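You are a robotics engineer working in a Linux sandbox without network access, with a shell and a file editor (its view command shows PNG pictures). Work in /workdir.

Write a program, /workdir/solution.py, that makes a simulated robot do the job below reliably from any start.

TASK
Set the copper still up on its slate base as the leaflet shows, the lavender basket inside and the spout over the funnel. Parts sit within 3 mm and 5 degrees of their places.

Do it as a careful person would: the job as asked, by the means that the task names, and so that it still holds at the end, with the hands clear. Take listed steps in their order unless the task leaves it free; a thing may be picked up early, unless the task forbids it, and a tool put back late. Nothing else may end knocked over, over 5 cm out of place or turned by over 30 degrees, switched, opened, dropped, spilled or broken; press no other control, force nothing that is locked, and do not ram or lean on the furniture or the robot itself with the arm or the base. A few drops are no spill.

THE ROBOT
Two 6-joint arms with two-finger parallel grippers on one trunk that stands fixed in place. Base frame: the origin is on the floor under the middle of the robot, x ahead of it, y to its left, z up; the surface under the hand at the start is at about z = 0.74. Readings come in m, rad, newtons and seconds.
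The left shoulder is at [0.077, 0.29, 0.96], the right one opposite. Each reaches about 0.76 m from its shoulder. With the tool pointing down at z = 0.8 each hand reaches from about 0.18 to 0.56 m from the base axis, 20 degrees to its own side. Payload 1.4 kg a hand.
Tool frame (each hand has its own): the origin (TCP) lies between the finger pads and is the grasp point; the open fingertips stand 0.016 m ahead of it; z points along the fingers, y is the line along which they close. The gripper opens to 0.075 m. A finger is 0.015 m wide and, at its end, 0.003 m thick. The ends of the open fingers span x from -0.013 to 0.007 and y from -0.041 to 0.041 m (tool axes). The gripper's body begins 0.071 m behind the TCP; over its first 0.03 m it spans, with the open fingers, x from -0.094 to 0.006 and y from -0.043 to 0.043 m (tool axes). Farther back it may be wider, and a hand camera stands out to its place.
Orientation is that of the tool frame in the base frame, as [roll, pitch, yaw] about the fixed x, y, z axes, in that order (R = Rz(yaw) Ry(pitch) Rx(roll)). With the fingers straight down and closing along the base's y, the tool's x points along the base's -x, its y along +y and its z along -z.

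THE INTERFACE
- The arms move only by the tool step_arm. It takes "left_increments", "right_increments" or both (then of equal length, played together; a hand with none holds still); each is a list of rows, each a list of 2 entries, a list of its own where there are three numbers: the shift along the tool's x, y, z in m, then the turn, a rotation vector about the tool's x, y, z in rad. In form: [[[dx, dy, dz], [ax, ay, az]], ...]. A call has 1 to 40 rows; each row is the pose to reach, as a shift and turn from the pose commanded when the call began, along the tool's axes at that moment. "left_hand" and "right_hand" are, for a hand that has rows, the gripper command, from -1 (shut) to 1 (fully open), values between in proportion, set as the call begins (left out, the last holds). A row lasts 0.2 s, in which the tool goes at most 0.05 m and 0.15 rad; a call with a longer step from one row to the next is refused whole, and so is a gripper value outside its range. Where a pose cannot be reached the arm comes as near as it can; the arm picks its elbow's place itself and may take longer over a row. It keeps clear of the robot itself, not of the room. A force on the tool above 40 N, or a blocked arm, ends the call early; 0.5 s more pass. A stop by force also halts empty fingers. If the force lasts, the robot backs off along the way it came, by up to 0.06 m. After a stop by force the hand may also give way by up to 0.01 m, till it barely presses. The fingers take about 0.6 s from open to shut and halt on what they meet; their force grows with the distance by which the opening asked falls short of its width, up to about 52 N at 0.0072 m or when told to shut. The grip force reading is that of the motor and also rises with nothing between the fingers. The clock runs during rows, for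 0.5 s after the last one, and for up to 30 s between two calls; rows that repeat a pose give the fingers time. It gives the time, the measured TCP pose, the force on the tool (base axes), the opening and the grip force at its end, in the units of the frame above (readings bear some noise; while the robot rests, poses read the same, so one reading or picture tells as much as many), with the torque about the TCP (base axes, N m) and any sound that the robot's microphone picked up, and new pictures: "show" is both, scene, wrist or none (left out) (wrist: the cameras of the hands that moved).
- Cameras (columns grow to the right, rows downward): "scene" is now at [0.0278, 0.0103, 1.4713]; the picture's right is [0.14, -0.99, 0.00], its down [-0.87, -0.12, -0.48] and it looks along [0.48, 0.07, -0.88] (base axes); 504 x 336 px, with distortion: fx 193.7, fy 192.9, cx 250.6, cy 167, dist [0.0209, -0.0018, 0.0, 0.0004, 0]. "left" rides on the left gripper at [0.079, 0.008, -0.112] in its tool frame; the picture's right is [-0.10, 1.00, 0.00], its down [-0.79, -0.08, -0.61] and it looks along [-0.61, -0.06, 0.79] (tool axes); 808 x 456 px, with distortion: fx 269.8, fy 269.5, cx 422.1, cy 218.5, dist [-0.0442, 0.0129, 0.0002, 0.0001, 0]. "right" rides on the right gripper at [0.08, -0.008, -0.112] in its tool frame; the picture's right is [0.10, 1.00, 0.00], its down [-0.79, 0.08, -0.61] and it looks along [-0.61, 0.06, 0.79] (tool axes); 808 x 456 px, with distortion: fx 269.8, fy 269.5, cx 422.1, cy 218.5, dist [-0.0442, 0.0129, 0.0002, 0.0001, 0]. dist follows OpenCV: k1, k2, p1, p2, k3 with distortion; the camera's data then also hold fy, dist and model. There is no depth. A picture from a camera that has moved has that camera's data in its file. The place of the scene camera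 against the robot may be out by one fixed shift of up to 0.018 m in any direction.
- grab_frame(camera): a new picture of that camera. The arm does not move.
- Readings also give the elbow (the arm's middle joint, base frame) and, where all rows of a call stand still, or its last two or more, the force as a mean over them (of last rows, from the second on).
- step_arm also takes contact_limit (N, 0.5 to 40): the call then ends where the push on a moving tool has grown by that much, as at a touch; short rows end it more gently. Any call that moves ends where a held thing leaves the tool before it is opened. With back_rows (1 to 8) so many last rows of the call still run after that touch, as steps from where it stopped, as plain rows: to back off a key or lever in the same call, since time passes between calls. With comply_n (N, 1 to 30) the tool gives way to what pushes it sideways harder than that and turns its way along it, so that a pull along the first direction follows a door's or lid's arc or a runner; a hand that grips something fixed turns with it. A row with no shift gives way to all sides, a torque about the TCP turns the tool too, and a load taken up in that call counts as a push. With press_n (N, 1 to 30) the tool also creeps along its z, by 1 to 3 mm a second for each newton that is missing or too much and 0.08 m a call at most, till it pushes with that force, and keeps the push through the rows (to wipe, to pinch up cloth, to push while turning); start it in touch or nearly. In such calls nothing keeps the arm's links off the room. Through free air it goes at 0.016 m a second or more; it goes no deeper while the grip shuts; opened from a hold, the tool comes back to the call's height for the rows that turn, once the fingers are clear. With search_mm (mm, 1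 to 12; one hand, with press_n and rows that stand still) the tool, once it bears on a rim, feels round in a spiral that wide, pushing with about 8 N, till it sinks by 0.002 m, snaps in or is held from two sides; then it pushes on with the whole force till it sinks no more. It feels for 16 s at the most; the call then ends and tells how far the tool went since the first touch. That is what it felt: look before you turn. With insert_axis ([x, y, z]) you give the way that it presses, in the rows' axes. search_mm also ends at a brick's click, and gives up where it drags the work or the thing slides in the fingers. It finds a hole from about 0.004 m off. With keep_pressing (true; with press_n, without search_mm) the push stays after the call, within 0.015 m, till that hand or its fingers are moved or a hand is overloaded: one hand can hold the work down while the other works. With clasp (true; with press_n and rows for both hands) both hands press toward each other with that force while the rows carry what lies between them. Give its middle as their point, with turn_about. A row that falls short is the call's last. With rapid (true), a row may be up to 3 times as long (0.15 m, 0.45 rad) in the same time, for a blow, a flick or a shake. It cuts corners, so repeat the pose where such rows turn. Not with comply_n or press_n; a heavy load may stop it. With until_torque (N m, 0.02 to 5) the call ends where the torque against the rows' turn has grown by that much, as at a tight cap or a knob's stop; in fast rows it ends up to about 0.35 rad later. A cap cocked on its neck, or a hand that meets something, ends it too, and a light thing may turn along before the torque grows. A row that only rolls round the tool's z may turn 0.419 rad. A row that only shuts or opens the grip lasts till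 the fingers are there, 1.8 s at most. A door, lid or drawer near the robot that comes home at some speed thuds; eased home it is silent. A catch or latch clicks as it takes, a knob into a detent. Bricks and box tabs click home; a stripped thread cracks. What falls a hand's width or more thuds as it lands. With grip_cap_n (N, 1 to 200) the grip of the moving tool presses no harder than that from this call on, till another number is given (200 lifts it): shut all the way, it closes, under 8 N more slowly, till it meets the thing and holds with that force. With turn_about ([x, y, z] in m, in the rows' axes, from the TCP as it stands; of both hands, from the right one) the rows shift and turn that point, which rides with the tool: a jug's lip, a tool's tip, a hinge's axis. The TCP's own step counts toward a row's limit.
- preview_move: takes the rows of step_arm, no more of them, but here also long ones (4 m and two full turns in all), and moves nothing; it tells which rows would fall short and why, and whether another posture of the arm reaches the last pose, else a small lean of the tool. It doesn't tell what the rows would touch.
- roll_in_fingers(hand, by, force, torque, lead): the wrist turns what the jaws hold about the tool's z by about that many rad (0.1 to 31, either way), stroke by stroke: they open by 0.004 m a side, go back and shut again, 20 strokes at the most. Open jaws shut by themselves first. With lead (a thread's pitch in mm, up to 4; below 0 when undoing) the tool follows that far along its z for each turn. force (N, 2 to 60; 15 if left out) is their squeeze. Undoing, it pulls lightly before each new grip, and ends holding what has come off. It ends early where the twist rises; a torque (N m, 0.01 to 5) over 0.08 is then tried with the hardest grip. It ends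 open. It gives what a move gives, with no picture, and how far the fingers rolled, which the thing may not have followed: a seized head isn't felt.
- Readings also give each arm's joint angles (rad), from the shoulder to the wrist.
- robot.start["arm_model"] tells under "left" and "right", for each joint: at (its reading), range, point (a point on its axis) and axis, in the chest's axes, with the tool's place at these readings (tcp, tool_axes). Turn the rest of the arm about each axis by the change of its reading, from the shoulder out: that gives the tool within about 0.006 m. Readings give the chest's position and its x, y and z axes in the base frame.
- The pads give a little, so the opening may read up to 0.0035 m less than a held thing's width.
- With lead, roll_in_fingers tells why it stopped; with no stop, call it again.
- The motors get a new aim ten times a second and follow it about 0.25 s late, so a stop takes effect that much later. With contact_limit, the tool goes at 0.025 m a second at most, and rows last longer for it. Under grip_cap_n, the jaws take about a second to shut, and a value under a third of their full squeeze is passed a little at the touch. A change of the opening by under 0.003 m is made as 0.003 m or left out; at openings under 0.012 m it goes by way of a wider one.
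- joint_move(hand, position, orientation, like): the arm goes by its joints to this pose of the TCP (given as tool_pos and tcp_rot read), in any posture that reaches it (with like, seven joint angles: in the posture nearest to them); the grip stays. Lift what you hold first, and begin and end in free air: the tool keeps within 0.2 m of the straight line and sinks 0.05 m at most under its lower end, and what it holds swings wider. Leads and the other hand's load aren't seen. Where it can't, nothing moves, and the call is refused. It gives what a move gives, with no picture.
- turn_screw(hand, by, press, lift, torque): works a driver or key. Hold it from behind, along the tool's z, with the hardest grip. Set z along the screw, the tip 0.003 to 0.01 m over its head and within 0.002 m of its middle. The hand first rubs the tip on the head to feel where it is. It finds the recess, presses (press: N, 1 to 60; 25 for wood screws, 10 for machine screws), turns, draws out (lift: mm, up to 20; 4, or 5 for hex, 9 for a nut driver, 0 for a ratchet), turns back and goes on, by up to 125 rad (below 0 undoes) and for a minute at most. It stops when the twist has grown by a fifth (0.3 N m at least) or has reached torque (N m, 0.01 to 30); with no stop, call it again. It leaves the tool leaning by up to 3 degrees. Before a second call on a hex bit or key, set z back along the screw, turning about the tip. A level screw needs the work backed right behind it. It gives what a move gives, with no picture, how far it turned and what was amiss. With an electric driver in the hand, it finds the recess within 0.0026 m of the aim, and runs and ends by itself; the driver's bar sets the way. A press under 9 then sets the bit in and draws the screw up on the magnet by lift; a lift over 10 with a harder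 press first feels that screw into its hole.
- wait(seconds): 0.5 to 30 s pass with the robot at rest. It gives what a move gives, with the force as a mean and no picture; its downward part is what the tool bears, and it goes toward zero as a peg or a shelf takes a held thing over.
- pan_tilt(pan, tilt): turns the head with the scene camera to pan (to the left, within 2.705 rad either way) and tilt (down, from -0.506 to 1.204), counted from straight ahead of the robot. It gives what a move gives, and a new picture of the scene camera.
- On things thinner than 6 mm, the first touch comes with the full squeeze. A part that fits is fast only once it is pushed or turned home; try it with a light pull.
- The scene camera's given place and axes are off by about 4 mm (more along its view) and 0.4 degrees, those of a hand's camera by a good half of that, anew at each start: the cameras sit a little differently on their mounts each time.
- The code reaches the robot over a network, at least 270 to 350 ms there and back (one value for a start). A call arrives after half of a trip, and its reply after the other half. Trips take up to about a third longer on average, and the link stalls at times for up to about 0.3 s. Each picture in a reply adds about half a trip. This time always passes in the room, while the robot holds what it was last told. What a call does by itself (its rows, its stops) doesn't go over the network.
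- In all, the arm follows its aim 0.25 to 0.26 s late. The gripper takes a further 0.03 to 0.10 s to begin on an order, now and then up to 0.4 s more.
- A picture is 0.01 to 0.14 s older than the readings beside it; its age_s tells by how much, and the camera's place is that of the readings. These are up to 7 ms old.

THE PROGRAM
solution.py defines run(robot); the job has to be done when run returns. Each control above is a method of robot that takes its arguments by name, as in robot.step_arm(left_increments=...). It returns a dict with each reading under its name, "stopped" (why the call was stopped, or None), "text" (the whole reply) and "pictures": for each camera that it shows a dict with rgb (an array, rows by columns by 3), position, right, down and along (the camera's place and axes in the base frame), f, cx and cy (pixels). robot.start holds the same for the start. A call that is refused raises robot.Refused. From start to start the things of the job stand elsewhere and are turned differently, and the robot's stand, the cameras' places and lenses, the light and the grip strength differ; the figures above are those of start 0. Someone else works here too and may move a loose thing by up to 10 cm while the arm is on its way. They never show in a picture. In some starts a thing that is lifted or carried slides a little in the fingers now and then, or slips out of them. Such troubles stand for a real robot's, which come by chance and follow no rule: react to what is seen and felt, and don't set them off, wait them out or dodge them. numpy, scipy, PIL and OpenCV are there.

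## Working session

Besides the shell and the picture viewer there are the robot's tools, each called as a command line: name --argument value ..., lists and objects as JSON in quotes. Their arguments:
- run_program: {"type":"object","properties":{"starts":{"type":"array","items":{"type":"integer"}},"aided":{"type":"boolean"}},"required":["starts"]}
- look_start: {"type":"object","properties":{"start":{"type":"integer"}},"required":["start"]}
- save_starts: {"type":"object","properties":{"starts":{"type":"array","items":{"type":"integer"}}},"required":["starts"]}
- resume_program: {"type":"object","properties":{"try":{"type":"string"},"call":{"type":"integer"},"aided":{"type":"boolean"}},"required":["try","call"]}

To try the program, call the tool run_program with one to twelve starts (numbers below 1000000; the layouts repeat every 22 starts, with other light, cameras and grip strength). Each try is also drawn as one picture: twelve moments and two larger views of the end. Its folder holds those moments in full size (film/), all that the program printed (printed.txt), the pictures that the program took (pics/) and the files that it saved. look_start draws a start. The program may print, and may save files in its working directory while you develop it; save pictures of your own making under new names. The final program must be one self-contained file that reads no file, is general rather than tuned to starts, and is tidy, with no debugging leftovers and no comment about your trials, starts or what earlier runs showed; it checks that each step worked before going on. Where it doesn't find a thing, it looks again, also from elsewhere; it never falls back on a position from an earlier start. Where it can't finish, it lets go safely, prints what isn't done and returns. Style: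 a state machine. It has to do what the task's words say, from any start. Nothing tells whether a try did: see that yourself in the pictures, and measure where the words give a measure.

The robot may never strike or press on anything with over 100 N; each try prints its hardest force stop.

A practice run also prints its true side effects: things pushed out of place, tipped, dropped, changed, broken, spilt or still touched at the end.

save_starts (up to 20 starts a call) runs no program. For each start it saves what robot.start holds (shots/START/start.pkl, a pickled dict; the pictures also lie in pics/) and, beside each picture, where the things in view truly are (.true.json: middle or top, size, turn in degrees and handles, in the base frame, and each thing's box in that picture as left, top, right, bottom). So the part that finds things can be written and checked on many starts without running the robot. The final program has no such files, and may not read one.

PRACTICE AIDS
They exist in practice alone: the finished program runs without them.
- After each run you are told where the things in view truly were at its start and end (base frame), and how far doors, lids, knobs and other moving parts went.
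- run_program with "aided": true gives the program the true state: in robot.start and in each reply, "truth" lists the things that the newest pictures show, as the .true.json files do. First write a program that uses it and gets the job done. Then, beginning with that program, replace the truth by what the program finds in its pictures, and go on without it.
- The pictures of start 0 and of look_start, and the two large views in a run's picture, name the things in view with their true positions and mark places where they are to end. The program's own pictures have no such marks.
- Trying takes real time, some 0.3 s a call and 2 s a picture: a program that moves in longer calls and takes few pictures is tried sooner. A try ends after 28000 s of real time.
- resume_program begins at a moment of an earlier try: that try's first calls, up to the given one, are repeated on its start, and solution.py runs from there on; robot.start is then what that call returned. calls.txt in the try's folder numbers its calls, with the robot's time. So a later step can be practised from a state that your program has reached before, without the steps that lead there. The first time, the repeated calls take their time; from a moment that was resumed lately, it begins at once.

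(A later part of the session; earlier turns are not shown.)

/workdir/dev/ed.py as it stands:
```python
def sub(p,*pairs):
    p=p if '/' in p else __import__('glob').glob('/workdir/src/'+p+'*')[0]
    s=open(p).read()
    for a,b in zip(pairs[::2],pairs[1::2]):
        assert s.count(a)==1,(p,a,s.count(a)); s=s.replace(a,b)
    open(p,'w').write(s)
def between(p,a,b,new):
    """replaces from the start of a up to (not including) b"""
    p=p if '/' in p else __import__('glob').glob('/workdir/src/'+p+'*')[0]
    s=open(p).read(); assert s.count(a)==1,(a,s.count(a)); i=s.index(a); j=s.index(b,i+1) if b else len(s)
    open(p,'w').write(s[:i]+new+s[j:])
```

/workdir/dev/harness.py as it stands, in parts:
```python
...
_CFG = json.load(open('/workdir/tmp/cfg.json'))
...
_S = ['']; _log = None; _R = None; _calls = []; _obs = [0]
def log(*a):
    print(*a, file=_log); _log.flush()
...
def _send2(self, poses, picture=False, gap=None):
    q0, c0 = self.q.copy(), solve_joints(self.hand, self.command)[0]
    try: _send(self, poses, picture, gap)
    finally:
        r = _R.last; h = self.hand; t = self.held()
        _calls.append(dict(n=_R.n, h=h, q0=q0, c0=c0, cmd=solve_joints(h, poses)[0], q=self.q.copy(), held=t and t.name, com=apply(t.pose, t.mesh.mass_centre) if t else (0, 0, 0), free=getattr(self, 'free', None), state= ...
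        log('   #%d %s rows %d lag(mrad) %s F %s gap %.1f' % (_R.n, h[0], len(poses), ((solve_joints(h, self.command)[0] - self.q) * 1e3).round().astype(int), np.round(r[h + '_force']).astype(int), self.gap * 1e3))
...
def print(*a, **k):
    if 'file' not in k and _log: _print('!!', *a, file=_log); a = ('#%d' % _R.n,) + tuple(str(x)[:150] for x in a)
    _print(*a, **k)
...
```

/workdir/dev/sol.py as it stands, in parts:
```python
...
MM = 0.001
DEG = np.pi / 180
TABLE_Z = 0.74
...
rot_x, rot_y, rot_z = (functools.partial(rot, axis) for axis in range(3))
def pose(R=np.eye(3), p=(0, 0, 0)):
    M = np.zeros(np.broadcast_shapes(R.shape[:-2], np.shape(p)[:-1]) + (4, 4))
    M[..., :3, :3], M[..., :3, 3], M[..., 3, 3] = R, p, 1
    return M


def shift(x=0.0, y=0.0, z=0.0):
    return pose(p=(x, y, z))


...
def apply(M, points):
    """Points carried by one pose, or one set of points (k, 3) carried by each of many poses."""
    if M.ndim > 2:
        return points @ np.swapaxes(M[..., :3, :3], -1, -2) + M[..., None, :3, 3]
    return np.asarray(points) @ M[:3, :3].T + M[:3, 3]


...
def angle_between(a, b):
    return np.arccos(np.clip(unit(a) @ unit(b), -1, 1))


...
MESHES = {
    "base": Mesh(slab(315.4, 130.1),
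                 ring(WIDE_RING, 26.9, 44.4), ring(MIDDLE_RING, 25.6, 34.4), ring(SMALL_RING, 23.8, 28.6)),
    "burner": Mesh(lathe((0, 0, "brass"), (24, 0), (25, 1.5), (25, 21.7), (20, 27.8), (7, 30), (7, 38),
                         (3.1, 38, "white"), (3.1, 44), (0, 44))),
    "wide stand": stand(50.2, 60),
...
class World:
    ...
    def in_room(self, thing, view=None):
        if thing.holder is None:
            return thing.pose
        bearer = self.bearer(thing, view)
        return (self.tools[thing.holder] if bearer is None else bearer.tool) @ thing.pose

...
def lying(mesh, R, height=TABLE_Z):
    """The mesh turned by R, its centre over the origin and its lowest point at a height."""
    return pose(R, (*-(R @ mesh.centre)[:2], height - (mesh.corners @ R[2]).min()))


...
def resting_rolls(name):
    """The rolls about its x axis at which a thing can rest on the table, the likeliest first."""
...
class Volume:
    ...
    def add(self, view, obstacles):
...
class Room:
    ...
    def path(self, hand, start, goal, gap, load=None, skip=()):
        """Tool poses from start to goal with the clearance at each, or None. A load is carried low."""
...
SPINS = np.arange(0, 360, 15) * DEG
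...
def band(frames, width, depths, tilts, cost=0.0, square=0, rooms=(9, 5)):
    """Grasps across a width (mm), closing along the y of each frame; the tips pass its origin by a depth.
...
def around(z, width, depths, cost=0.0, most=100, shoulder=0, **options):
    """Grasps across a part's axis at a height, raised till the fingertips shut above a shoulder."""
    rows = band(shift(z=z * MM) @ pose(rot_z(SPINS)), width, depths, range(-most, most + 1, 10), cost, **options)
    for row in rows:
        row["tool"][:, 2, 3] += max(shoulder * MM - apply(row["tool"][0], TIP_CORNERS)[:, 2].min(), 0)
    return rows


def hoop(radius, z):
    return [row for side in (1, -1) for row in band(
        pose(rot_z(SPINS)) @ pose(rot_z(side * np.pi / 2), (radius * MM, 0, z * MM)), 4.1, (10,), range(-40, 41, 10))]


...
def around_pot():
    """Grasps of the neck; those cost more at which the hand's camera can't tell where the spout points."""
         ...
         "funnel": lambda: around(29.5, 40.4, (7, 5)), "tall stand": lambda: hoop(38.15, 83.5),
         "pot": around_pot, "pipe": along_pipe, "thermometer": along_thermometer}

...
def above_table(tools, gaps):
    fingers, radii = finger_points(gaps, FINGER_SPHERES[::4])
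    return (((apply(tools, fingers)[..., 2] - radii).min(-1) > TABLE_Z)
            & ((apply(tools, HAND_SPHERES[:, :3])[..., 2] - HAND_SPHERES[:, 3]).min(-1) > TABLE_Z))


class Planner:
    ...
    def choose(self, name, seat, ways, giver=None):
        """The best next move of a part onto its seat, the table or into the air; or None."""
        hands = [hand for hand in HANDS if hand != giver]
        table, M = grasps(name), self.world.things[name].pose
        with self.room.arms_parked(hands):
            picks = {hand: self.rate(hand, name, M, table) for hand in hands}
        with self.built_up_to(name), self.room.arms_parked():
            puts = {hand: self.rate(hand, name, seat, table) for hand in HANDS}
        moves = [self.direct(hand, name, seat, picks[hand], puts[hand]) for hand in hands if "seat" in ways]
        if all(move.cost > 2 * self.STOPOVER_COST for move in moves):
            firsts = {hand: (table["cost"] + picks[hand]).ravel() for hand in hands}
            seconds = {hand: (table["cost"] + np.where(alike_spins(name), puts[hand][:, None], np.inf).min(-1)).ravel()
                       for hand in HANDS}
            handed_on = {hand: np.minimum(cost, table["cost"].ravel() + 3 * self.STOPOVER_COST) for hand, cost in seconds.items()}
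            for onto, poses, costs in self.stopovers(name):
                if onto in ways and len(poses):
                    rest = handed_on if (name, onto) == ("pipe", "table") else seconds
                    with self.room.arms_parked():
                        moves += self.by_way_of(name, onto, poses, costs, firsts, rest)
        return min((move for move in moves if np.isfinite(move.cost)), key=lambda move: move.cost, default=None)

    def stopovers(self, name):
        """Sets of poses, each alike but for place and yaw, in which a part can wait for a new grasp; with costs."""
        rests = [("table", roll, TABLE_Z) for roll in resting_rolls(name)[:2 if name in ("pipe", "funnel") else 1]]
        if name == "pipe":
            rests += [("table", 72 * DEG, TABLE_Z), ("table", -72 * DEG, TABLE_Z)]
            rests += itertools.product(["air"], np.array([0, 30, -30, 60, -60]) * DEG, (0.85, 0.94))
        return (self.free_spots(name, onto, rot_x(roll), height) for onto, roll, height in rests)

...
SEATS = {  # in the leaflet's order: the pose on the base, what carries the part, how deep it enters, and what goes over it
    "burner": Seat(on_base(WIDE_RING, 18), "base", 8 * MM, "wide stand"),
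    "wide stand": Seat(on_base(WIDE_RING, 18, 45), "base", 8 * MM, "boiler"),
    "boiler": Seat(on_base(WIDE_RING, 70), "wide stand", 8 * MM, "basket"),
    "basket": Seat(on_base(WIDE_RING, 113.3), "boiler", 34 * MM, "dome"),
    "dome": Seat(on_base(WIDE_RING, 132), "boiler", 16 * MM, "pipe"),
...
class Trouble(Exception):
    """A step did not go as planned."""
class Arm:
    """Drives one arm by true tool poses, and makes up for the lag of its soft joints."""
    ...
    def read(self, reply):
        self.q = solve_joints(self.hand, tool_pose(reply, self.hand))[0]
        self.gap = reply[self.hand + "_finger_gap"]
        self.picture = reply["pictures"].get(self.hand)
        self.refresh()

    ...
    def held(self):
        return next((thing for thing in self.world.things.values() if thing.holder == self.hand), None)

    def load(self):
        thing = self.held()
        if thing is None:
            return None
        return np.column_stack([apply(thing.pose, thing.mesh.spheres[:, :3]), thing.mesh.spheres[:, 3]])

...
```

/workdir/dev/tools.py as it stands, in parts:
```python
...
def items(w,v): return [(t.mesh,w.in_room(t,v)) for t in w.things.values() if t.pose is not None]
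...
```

View /workdir/runs/028_start128/film.png

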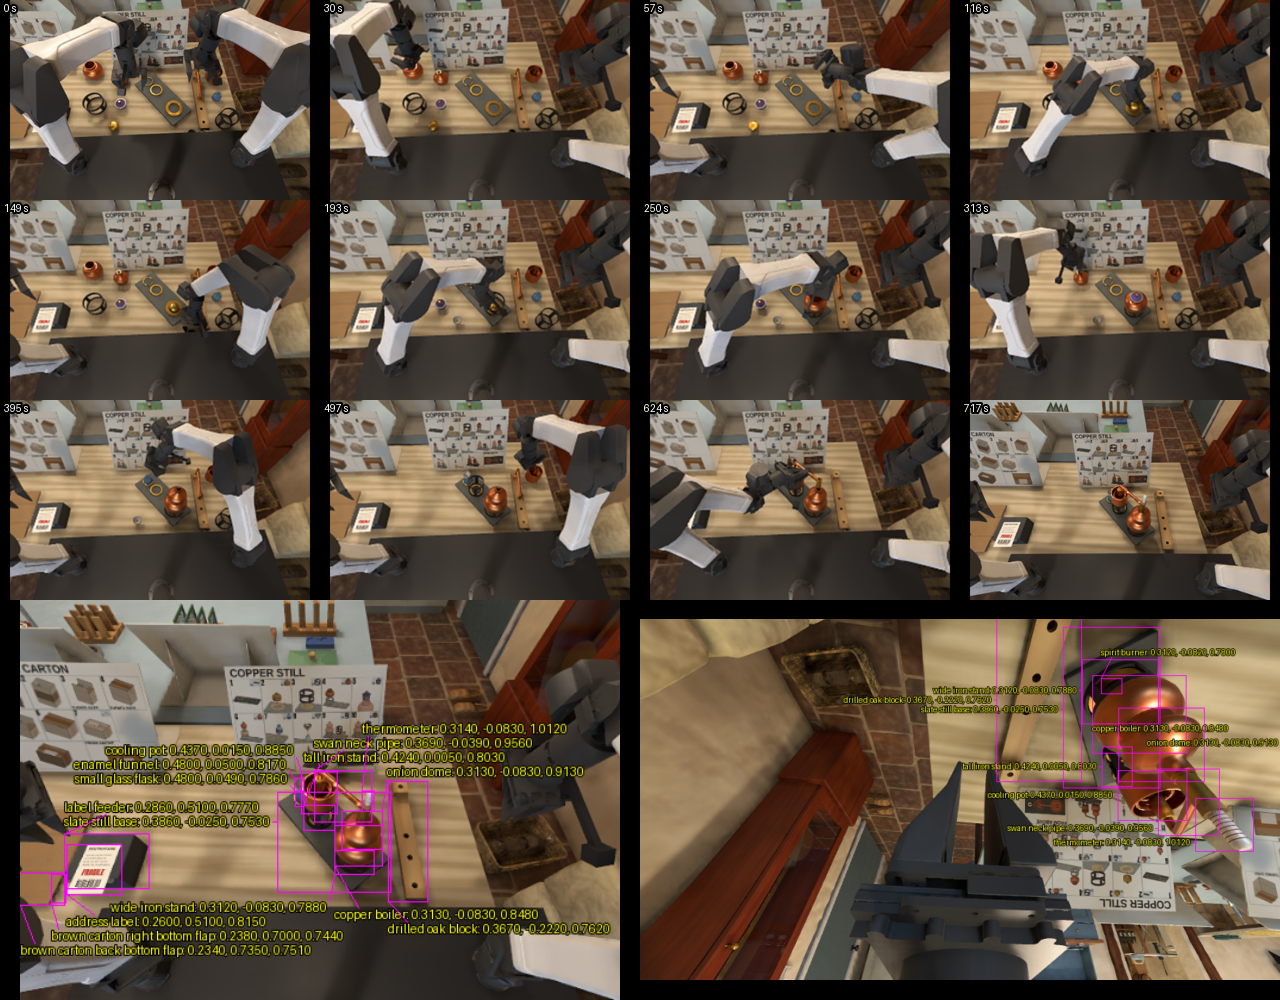

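```bash
cd /workdir; cat tb; cat dev/tumble.py 2>/dev/null; ./py tmp/tr4.py 028 | tail -1; grep -h -o "!! [^;]*" runs/02[2-8]*/log.txt | sed 's/[0-9]\+/N/g' | sed 's/!! [a-z ]*: //' | cut -c1-90 | sort | uniq -c | sort -rn
```

```text
#!/bin/bash
cd /workdir; python build.py; printf '%s\n' "${@:-burner wide_stand boiler basket dome flask funnel tall_stand pot pipe thermometer}" | xargs -P2 -n1 ./py tmp/tumble.py
[-0.03 -0.37 -0.07 -0.32] [0.7  0.72 0.58 0.65]
     46 !! The still is set up.
     24 things are not as they were
     11 it does not sit in its place
     10 no grasp is within reach
      9 the part can't be set down as it is held
      8 the thermometer is nowhere to be seen
      5 it is caught on the rim of its seat
      4 the left arm was halted: stopped in row N (left hand): the held thing left the tool
      4 the fingers met something
      2 the fingers shut to N mm
      1 the thermometer has left its place
      1 the right arm was halted: stopped in row N (right hand): the held thing left the tool
      1 the left arm finds no free way
      1 the dome has left its place
      1 the boiler has left its place
      1 it stays N mm above its seat
      1 !! Not done: thermometer
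      1 !! Not done: pipe, thermometer
      1 !! Not done: funnel, tall stand, pot, pipe, thermometer
```

```bash
cd /workdir && cat tmp/tumble.py; grep -l "left the tool" runs/0[12]*/log.txt | while read f; do echo $f; grep -o "[a-z ]*: the [a-z]* arm was halted: stopped in row [0-9]* ([a-z]* hand): the held thing left the tool" $f; done; cat > tmp/dr.py <<'E'
from tools import *
import re
for f in sorted(glob.glob('/workdir/runs/0[12]*/log.txt')):
    L=open(f).read(); r=os.path.dirname(f)
    for m in re.finditer(r'#(\d+) ([a-z ]+): [^\n]*(left the tool|left the fingers)',L):
        n,k=int(m.group(1)),m.group(2)
        for p in sorted(glob.glob(r+'/obs*.pkl')):
            if int(p[-8:-4])>n:
                T=pickle.load(open(p,'rb'))['truth']
                if k in T: print(r[-12:],n,k,T[k]['centre'],'tilt',T[k]['tilt']); break
        else: print(r[-12:],n,k)
E
./py tmp/dr.py
```

```text
from fake import *
def trial(m,name,roll,seed):
    j=FJob(m,seed); P=j.planner; T=j.things
    for n in list(SEATS)[:list(SEATS).index(name)]: T[n].pose=j.place(n)
    mesh=MESHES[name]; at=T[name].centre(); at=at+(j.place(name)[:3,3]-at)*j.rng.uniform(0,.9)
    for k in range(3000):
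        M=shift(*at[:2]+j.rng.normal(0,.03*(1+k/200),2))@lying(mesh,rot_z(j.rng.uniform(0,6.3))@rot_x(roll)); c=apply(M,mesh.centre)
        if j.room.distances(apply(M,mesh.spheres[:,:3]),mesh.spheres[:,3],[name]).min()>.003 and c[0]>j.room.near_edge+.02 and c[1]>j.room.right_edge+.02: break
    T[name].pose=M; s=''; giver=None
    for k in range(5):
        T[name].pose=levelled(name,T[name].pose)
        mv=P.choose(name,j.place(name),ANY_WAY) or P.choose(name,j.place(name),ANY_WAY)
        if mv is None: return s+'X'
        s+={'seat':'s','table':'T','air':'A'}[mv.onto]
        if mv.onto!='table': return s
        T[name].pose=mv.goal
    return s+'X'
for name in sys.argv[1:]:
    name=name.replace('_',' ')
    for roll in resting_rolls(name):
        if (roll<=0 and name not in('pipe','thermometer')) or roll<0: continue
        t0=time.time(); r=[trial(m,name,roll,m) for m in (0,1,2,3,4,5,6,7,8,10,13,16)]
        print(name,'%.0f'%(roll/DEG),'ok %d/12'%sum('X' not in x for x in r),' '.join(r),'%.0fs'%(time.time()-t0),flush=True)
runs/012_start3/log.txt
runs/013_start13/log.txt
runs/013_start17/log.txt
runs/013_start6/log.txt
runs/023_start62/log.txt
 pot: the right arm was halted: stopped in row 4 (right hand): the held thing left the tool
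runs/024_start66/log.txt
 boiler: the left arm was halted: stopped in row 7 (left hand): the held thing left the tool
runs/024_start71/log.txt
 boiler: the left arm was halted: stopped in row 6 (left hand): the held thing left the tool
runs/025_start65/log.txt
 boiler: the left arm was halted: stopped in row 5 (left hand): the held thing left the tool
runs/027_start103/log.txt
 basket: the left arm was halted: stopped in row 5 (left hand): the held thing left the tool
```

```bash
cd /workdir && cat > tmp/dr.py <<'E'
from tools import *
import re
for f in sorted(glob.glob('/workdir/runs/0[12]*/log.txt')):
    L=open(f).read(); r=os.path.dirname(f)
    for m in re.finditer(r'(left the tool|left the fingers)',L):
        n=int(re.findall(r'#(\d+)',L[:m.start()])[-1]); line=L[L.rfind('\n',0,m.start()):m.start()]
        k=([x for x in SEATS if x in line]+[x for x in SEATS if x in L[m.start()-300:m.start()]])[0]
        print(r[-12:],n,k,end=' ')
        for p in sorted(glob.glob(r+'/obs*.pkl')):
            if int(p[-8:-4])>n+1:
                T=pickle.load(open(p,'rb')).get('truth',{})
                if k in T: print(T[k]['centre'],'tilt',T[k]['tilt'],end=''); break
        print()
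E
./py tmp/dr.py
```

```text
s/012_start3 87 basket [0.344, 0.713, 0.767] tilt 83
/013_start13 28 burner [0.507, 0.413, 0.762] tilt 0
/013_start17 243 thermometer [0.254, 0.052, 0.749] tilt 96
s/013_start6 80 dome [0.51, 0.17, 0.773] tilt 125
/023_start62 156 pot 
/023_start62 157 pot 
/024_start66 62 boiler [0.571, 0.381, 0.778] tilt 0
/024_start66 63 boiler [0.571, 0.381, 0.778] tilt 0
/024_start71 60 boiler [0.525, 0.329, 0.778] tilt 0
/024_start71 61 boiler [0.525, 0.329, 0.778] tilt 0
/025_start65 81 boiler [0.596, 0.405, 0.778] tilt 0
/025_start65 82 boiler [0.596, 0.405, 0.778] tilt 0
027_start103 83 basket [0.482, 0.024, 0.77] tilt 0
027_start103 84 basket [0.482, 0.024, 0.77] tilt 0
```

```bash
cd /workdir && cp -r src tmp/src_v21 && cat > tmp/e3.py <<'E'
from ed import *
sub('65','''        rests = [("table", roll, TABLE_Z) for roll in resting_rolls(name)[:2 if name in ("pipe", "funnel") else 1]]
''','''        tilt = angle_between(self.world.in_room(self.world.things[name])[:3, 2], Z)
        rests = [("table", roll, TABLE_Z) for rank, roll in enumerate(resting_rolls(name))
                 if rank <= (name in ("pipe", "funnel")) or abs(roll) < tilt + 10 * DEG]
''',
'''            handed_on = {hand: np.minimum(cost, table["cost"].ravel() + 3 * self.STOPOVER_COST) for hand, cost in seconds.items()}
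''','''            rights = above_table(lying(MESHES[name], np.eye(3)) @ table["tool"], table["gap"]) | (name == "pipe")
            onward = np.where(rights, table["cost"] + 3 * self.STOPOVER_COST, np.inf).ravel()
''','''                    rest = handed_on if (name, onto) == ("pipe", "table") else seconds
''','''                    toppled = onto == "table" and poses[0, 2, 2] < 0.9 and name not in ("funnel", "thermometer")
                    rest = {hand: np.minimum(cost, onward) if toppled else cost for hand, cost in seconds.items()}
''')
E
./py tmp/e3.py; time ./tb burner wide_stand boiler basket dome flask tall_stand pot
```

```text
wide stand 90 ok 6/12 X s X X s X s X s s s X 11s
burner 90 ok 12/12 Ts Ts Ts s s s s Ts Ts Ts Ts Ts 17s
boiler 125 ok 3/12 X X X X X X X Ts s X X s 19s
burner 136 ok 9/12 Ts Ts TTs X Ts Ts Ts Ts X Ts X Ts 23s
basket 82 ok 10/12 s s s s s s X Ts s X s s 17s
dome 76 ok 10/12 s s Ts s s s X s s X s s 13s
basket 135 ok 2/12 X X X Ts X X X X Ts X X X 16s
dome 124 ok 7/12 Ts X X Ts X s X Ts s s Ts X 17s
tall stand 90 ok 3/12 X X X s s s X X X X X X 15s
flask 90 ok 12/12 s Ts s s Ts s Ts Ts Ts Ts s s 27s
pot 49 ok 12/12 s s s s Ts s Ts s s Ts Ts s 16s
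flask 113 ok 10/12 Ts X Ts Ts X Ts Ts Ts Ts Ts Ts Ts 27s
pot 90 ok 9/12 s s X Ts s X X Ts Ts Ts Ts s 25s
pot 140 ok 0/12 X X X X X X X X X X X X 17s
real	2m25.972s
user	4m21.278s
sys	0m1.748s
```

```bash
cd /workdir && cat > tmp/e4.py <<'E'
from ed import *
between('65','def hoop(radius, z):','def along_pipe','''def hoop(radius, z):
    """Grasps of a stand's upper hoop: across its wall, or across its height should the stand lie on its side."""
    spots = pose(rot_z(SPINS)) @ shift(radius * MM, 0, z * MM)
    ways = [spots @ pose(rot_z(side * np.pi / 2)) for side in (1, -1)]
    return [row for M in ways for row in band(M, 4.1, (10,), range(-40, 41, 10))] + [
        row for M, side in zip(ways, (1, -1)) for row in band(M @ pose(rot_x(side * np.pi / 2)), 13, (8,), (-20, 0, 20), 15)]


''')
E
./py tmp/e4.py; grep -n -A10 "^def hoop" src/65*;  time ./tb wide_stand tall_stand
```

```text
40:def hoop(radius, z):
41-    """Grasps of a stand's upper hoop: across its wall, or across its height should the stand lie on its side."""
42-    spots = pose(rot_z(SPINS)) @ shift(radius * MM, 0, z * MM)
43-    ways = [spots @ pose(rot_z(side * np.pi / 2)) for side in (1, -1)]
44-    return [row for M in ways for row in band(M, 4.1, (10,), range(-40, 41, 10))] + [
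45-        row for M, side in zip(ways, (1, -1)) for row in band(M @ pose(rot_x(side * np.pi / 2)), 13, (8,), (-20, 0, 20), 15)]
46-
47-
48-def along_pipe():
49-    slope, rows = np.arctan2(19.1, 133), []
50-    for x, half in itertools.product((42, 62, 88, 114), (0, SPINS[1] / 2)):
wide stand 90 ok 12/12 Ts s Ts Ts s Ts s Ts s s s Ts 12s
tall stand 90 ok 12/12 Ts Ts Ts s s s Ts Ts Ts Ts Ts Ts 21s
real	0m21.529s
user	0m33.930s
sys	0m0.445s
```

```bash
cd /workdir && cat > tmp/e5.py <<'E'
from ed import *
between('65','BANDS = {','def tightness','''def from_below(z, width):
    """Grasps of a part's foot, for when it has toppled."""
    return around(z, width, (4,), 15, 180, square=150, rooms=(9,))


BANDS = {"burner": lambda: around(17, 49.8, (4.5, 3)), "wide stand": lambda: hoop(48.15, 53.5),
         "boiler": lambda: around(70, 57.6, (6, 3), shoulder=63.5),
         "basket": lambda: around(50.5, 13.8, (7, 5)) + from_below(15, 47.8),
         "dome": lambda: around(73.5, 23, (7.5, 5), shoulder=66.8) + from_below(7, 68),
         "flask": lambda: around(23, 44, (8, 6)) + around(49, 23, (5,), 1),
         "funnel": lambda: around(29.5, 40.4, (7, 5)), "tall stand": lambda: hoop(38.15, 83.5),
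         "pot": lambda: around_pot() + from_below(3, 68), "pipe": along_pipe, "thermometer": along_thermometer}


''')
E
./py tmp/e5.py; time ./tb basket dome pot
```

```text
dome 76 ok 11/12 s s Ts s s s Ts s s X s s 11s
basket 82 ok 11/12 s s s s s s Ts Ts s X s s 20s
dome 124 ok 12/12 Ts Ts Ts Ts Ts s Ts Ts s s Ts Ts 21s
basket 135 ok 12/12 Ts Ts Ts Ts Ts Ts Ts Ts Ts Ts Ts Ts 22s
pot 49 ok 12/12 s s s s Ts s Ts s s Ts Ts s 17s
pot 90 ok 9/12 s s X Ts s X X Ts Ts Ts Ts s 27s
pot 140 ok 0/12 X X X X X X X X X X X X 16s
real	1m33.416s
user	2m13.554s
sys	0m0.878s
```

```bash
cd /workdir && ./py - <<'E'
from ed import *
sub('65','''"pot": lambda: around_pot() + from_below(3, 68),''','''"pot": around_pot,''')
E
cat dev/harness.py; cat mk; cat py
```

```text
# ======== dev hooks (not in the final program)
import os, pickle, time, json, sys, traceback
np.set_printoptions(precision=1, suppress=True, linewidth=200)
_NAMES = {'slate still base':'base','spirit burner':'burner','wide iron stand':'wide stand','copper boiler':'boiler','lavender basket':'basket','onion dome':'dome','small glass flask':'flask','enamel funnel':'funnel','tall iron stand':'tall stand','cooling pot':'pot','swan neck pipe':'pipe','thermometer':'thermometer','drilled oak block':'block'}
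_CFG = json.load(open('/workdir/tmp/cfg.json'))
class _Done(Exception): pass
class _Robot:
    def __init__(s, r): s.r, s.start, s.Refused, s.n, s.truth, s.last = r, r.start, r.Refused, 0, {}, r.start
    def __getattr__(s, k):
        def call(**kw):
            s.n += 1; rep = getattr(s.r, k)(**kw); s.last = rep
            extra = [l for l in rep.get('text', '').split('\n') if l.split(':')[0] not in s.start and l.strip() and 'mean' not in l and 'allow a turn' not in l]
            if _CFG.get('full'): log('FULL', {k: v for k, v in rep.items() if k not in ('pictures', 'truth')}, kw)
            if extra: log('   TEXT', ' / '.join(extra)[:600])
            if s.n > _CFG.get('until', 9999): raise _Done
            for t in rep.get('truth', []):
                if t['name'] in _NAMES: s.truth[_NAMES[t['name']]] = dict(t, call=s.n)
            return rep
        return call
_S = ['']; _log = None; _R = None; _calls = []; _obs = [0]
def log(*a):
    print(*a, file=_log); _log.flush()
_send = Arm.send
def _send2(self, poses, picture=False, gap=None):
    q0, c0 = self.q.copy(), solve_joints(self.hand, self.command)[0]
    try: _send(self, poses, picture, gap)
    finally:
        r = _R.last; h = self.hand; t = self.held()
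        _calls.append(dict(n=_R.n, h=h, q0=q0, c0=c0, cmd=solve_joints(h, poses)[0], q=self.q.copy(), held=t and t.name, com=apply(t.pose, t.mesh.mass_centre) if t else (0, 0, 0), free=getattr(self, 'free', None), state=_S[0], gap=self.gap, force=r[h + '_force'], by=[f.name for f in traceback.extract_stack()[-5:-1]]))
        log('   #%d %s rows %d lag(mrad) %s F %s gap %.1f' % (_R.n, h[0], len(poses), ((solve_joints(h, self.command)[0] - self.q) * 1e3).round().astype(int), np.round(r[h + '_force']).astype(int), self.gap * 1e3))
Arm.send = _send2
_follow = Arm.follow
def _follow2(self, *a, **k):
    self.free = k.get('free', True)
    try: _follow(self, *a, **k)
    finally: self.free = None
Arm.follow = _follow2
_line = Arm.line
def _line2(self, goal, *a, **k):
    _line(self, goal, *a, **k); t = self.held()
    log('      miss', self.miss(goal, FINGERTIP if t is None else t.pose[:3, 3]) * 1e3, '%.1fdeg' % (np.linalg.norm(turn_vector(goal[:3, :3] @ self.tool[:3, :3].T)) / DEG))
Arm.line = _line2
_travel = Arm.travel
def _travel2(self, goal, *a, **k):
    _travel(self, goal, *a, **k); log('      miss [travel] %.1f' % (self.error(goal) * 1e3))
    if self.error(goal) > 3.5e-3: log('   FAR #%d %.1f' % (_R.n, self.error(goal) * 1e3))
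Arm.travel = _travel2
_observe = Job.observe
def _bare(w):
    v, c, p, _ = w.snapshot(); n = len(w.first_covariance); return v, c[:n, :n], p, {}
def _observe2(self, arm, earlier=(), retake=True, slack=1.0):
    before, tools, pic, gap = _bare(self.world), dict(self.world.tools), arm.picture, arm.gap
    c0 = {n: self.things[n].centre() for n in self.world.known()}; t0 = time.time()
    n0 = _R.n; v = _observe(self, arm, earlier, retake, slack)
    if _R.n != n0: return v
    ok, jpg = cv2.imencode('.png', pic['rgb'])
    pickle.dump(dict(hand=arm.hand, q=arm.q, gap=gap, pic=dict(pic, rgb=jpg), before=before, after=_bare(self.world), play=v.play, tools=tools, truth={k: t for k, t in _R.truth.items() if t['call'] == _R.n}, name=self.name), open('obs%04d.pkl' % _R.n, 'wb'))
    s = []
    for n in self.world.known():
        sh, c = self.world.support([v], n); d = np.linalg.norm(self.things[n].centre() - c0[n]) * 1e3
        if c >= 15 and (n == self.name or sh < .6 or d > 1): s.append('%s %.2f/%d d%.1f' % (n[:5], sh, c, d))
    log('   OBS #%d' % _R.n, '|'.join(s), 'play', v.play / DEG * 10, 'missing', list(self.missing), '' if retake else 'RETAKE%.0f' % slack, '%.1fs' % (time.time() - t0))
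    return v
Job.observe = _observe2
def _state(job):
    d = {k: v for k, v in job.__dict__.items() if k not in ('world', 'things', 'room', 'planner', 'arms', 'move', 'last_view')}
    return dict(job=d, move=job.move and tuple(job.move), world=_bare(job.world), play={h: a.calibration.play for h, a in job.arms.items()}, cmd={h: a.command for h, a in job.arms.items()}, edges=(job.room.near_edge, job.room.right_edge), n=_R.n, giver=job.giver)
_set_clutter = Room.set_clutter
def _sc(self, H):
    np.save('clutter.npy', H); _set_clutter(self, H)
Room.set_clutter = _sc
_enter = Job.enter
def _enter2(self, state):
    nm = _S[0] = state.__name__
    if nm not in ('survey', 'take_stock'): pickle.dump(dict(_state(self), state=nm), open('state%04d_%s.pkl' % (_R.n, nm), 'wb'))
    if nm == 'plan' and self.name == _CFG.get('stop'): return None
    m = self.move
    log('%s %s #%d t=%.0f real %.0f' % (nm.upper(), self.name, _R.n, _R.last['time_s'], time.time() - _T0), '' if nm != 'approach' else '%s %s cost %.1f lean %.0f/%.0f' % (m.hand, m.onto, m.cost, angle_between((self.part.pose @ m.grasp['tool'])[:3, 2], -Z) / DEG, angle_between((m.goal @ m.grasp['tool'])[:3, 2], -Z) / DEG))
    if nm == 'check' and self.part.pose is not None and m.onto == 'seat':
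        off = inverse(self.place(self.name)) @ self.part.pose; c = self.part.mesh.centre * (self.name == 'pipe', 0, 1)
        log('   SITS', (apply(off, c) - c) * 1e3, 'tilt %.1f yaw %.1f' % (angle_between(off[:3, 2], Z) / DEG, heading(off[:3, 0]) / DEG))
    return _enter(self, state)
Job.enter = _enter2
_print = print
def print(*a, **k):
    if 'file' not in k and _log: _print('!!', *a, file=_log); a = ('#%d' % _R.n,) + tuple(str(x)[:150] for x in a)
    _print(*a, **k)
def run(robot):
    global _log, _R, _T0
    _log = open('log.txt', 'w'); _R = _Robot(robot); _T0 = time.time(); job = Job(_R); state = job.survey
    if _CFG.get('resume'):
        s = pickle.load(open(_CFG['resume'], 'rb')); job.__dict__.update(s['job']); job.move = s['move'] and Move(*s['move']); job.world.restore((*s['world'][:3], {}))
        job.room.near_edge, job.room.right_edge = s['edges']; job.room.set_clutter(np.load(os.path.dirname(_CFG['resume']) + '/clutter.npy')); _R.n = s['n']
        for h, a in job.arms.items(): a.command = s['cmd'][h]; a.calibration.play = s['play'][h]; a.refresh()
        state = getattr(job, s['state']); job.last_view = type('V', (), dict(eye=np.zeros(3))); job.__dict__.pop('giver', 0)
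        if s.get('giver'): v = job.world.steady = View.__new__(View); a = job.arms[s['giver']]; v.hand, v.tool, v.gap = a.hand, a.tool, a.gap
    try:
        while state is not None: state = job.enter(state)
        if 'truth' in _R.start:
            _R.pan_tilt(pan=0.0, tilt=1.0); T = _R.truth; b = T['base']; Mb = inverse(pose(rot_z(b['yaw'] * DEG), (*b['centre'][:2], .74))); s = []; bad = []
            for k in SEATS:
                if k not in T: continue
                c = MESHES[k].centre.copy(); c[2] = {'flask': .028, 'boiler': .038, 'dome': .041, 'basket': .029}.get(k, c[2]); per = 90 if 'stand' in k else 360
                yaw = 0 if k in ROUND else (T[k]['yaw'] - b['yaw'] + per / 2) % per - per / 2
                e = (apply(Mb, np.array(T[k]['centre'])) - SEATS[k].pose[:3, 3] - rot_z(yaw * DEG) @ c) * 1e3
                s.append('%s(%.0f,%.0f,%.0f|%.0f,%d)' % (k[:4], *e, yaw, T[k]['tilt']))
                if np.linalg.norm(e) > 2.6 or abs(yaw) > 3 or T[k]['tilt'] > 3: bad.append(s[-1])
            log('TRUE', *s); _print('TRUE over 2.6mm/3deg:', *bad)
    except _Done: pass
    finally:
        pickle.dump(_calls, open('calls.pkl', 'wb')); pickle.dump(dict(_state(job), state='end'), open('end.pkl', 'wb')); log('END real %.0f' % (time.time() - _T0))
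#!/bin/bash
# ./mk ['{"stop":..,"resume":..}']  -> solution.py with dev hooks
cd /workdir; python build.py; cat dev/sol.py dev/harness.py > solution.py; echo "${1:-{\}}" > tmp/cfg.json; python -m py_compile solution.py; cat tmp/cfg.json
#!/bin/bash
export PYTHONPATH=/workdir/dev:$PYTHONPATH
export OMP_NUM_THREADS=1 OPENBLAS_NUM_THREADS=1
cd /workdir; exec python "$@"
```

```bash
cd /workdir && python - <<'E'
s=open('dev/harness.py').read()
s=s.replace('''Arm.send = _send2
''','''_rng = [None]; _tested = set()
def _send3(self, poses, picture=False, gap=None):
    t = self.held()
    if _rng[0] is None: _rng[0] = np.random.default_rng(int(abs(_R.start['left_tool_pos'][0] * 1e6 + _R.start['right_tool_pos'][1] * 1e7)) + _CFG.get('seed', 0))
    if _CFG.get('pdrop') and t is not None and _S[0] == 'carry' and t.name not in _tested and len(poses) > 5:
        _tested.add(t.name)
        if _rng[0].random() < _CFG['pdrop'] * _CFG.get('weights', {}).get(t.name, 1):
            k = int(_rng[0].integers(1, len(poses) - 3)); _send2(self, poses[:k]); M = self.world.in_room(t)
            log('!! TEST DROP %s at %s, %.0f mm up' % (t.name, np.round(M[:2, 3] * 1e3), (apply(M, t.mesh.corners)[:, 2].min() - TABLE_Z) * 1e3))
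            _send2(self, poses[k:k + 1], gap=self.gap + .006); _send2(self, poses[k + 1:k + 2]); _send2(self, poses[k + 1:k + 2], gap=0.0)
            raise Trouble('test: the held thing left the tool')
    _send2(self, poses, picture, gap)
Arm.send = _send3
''')
open('dev/harness.py','w').write(s)
E
./fk 0 13 2>&1 | cut -c1-300; ./mk '{"pdrop":0.22}'
```

```text
0 205 calls 29s ther:rT14 !The still is set up.
13 211 calls 35s pipe:rT12 ther:rT16 !The still is set up.
{"pdrop":0.22}
```

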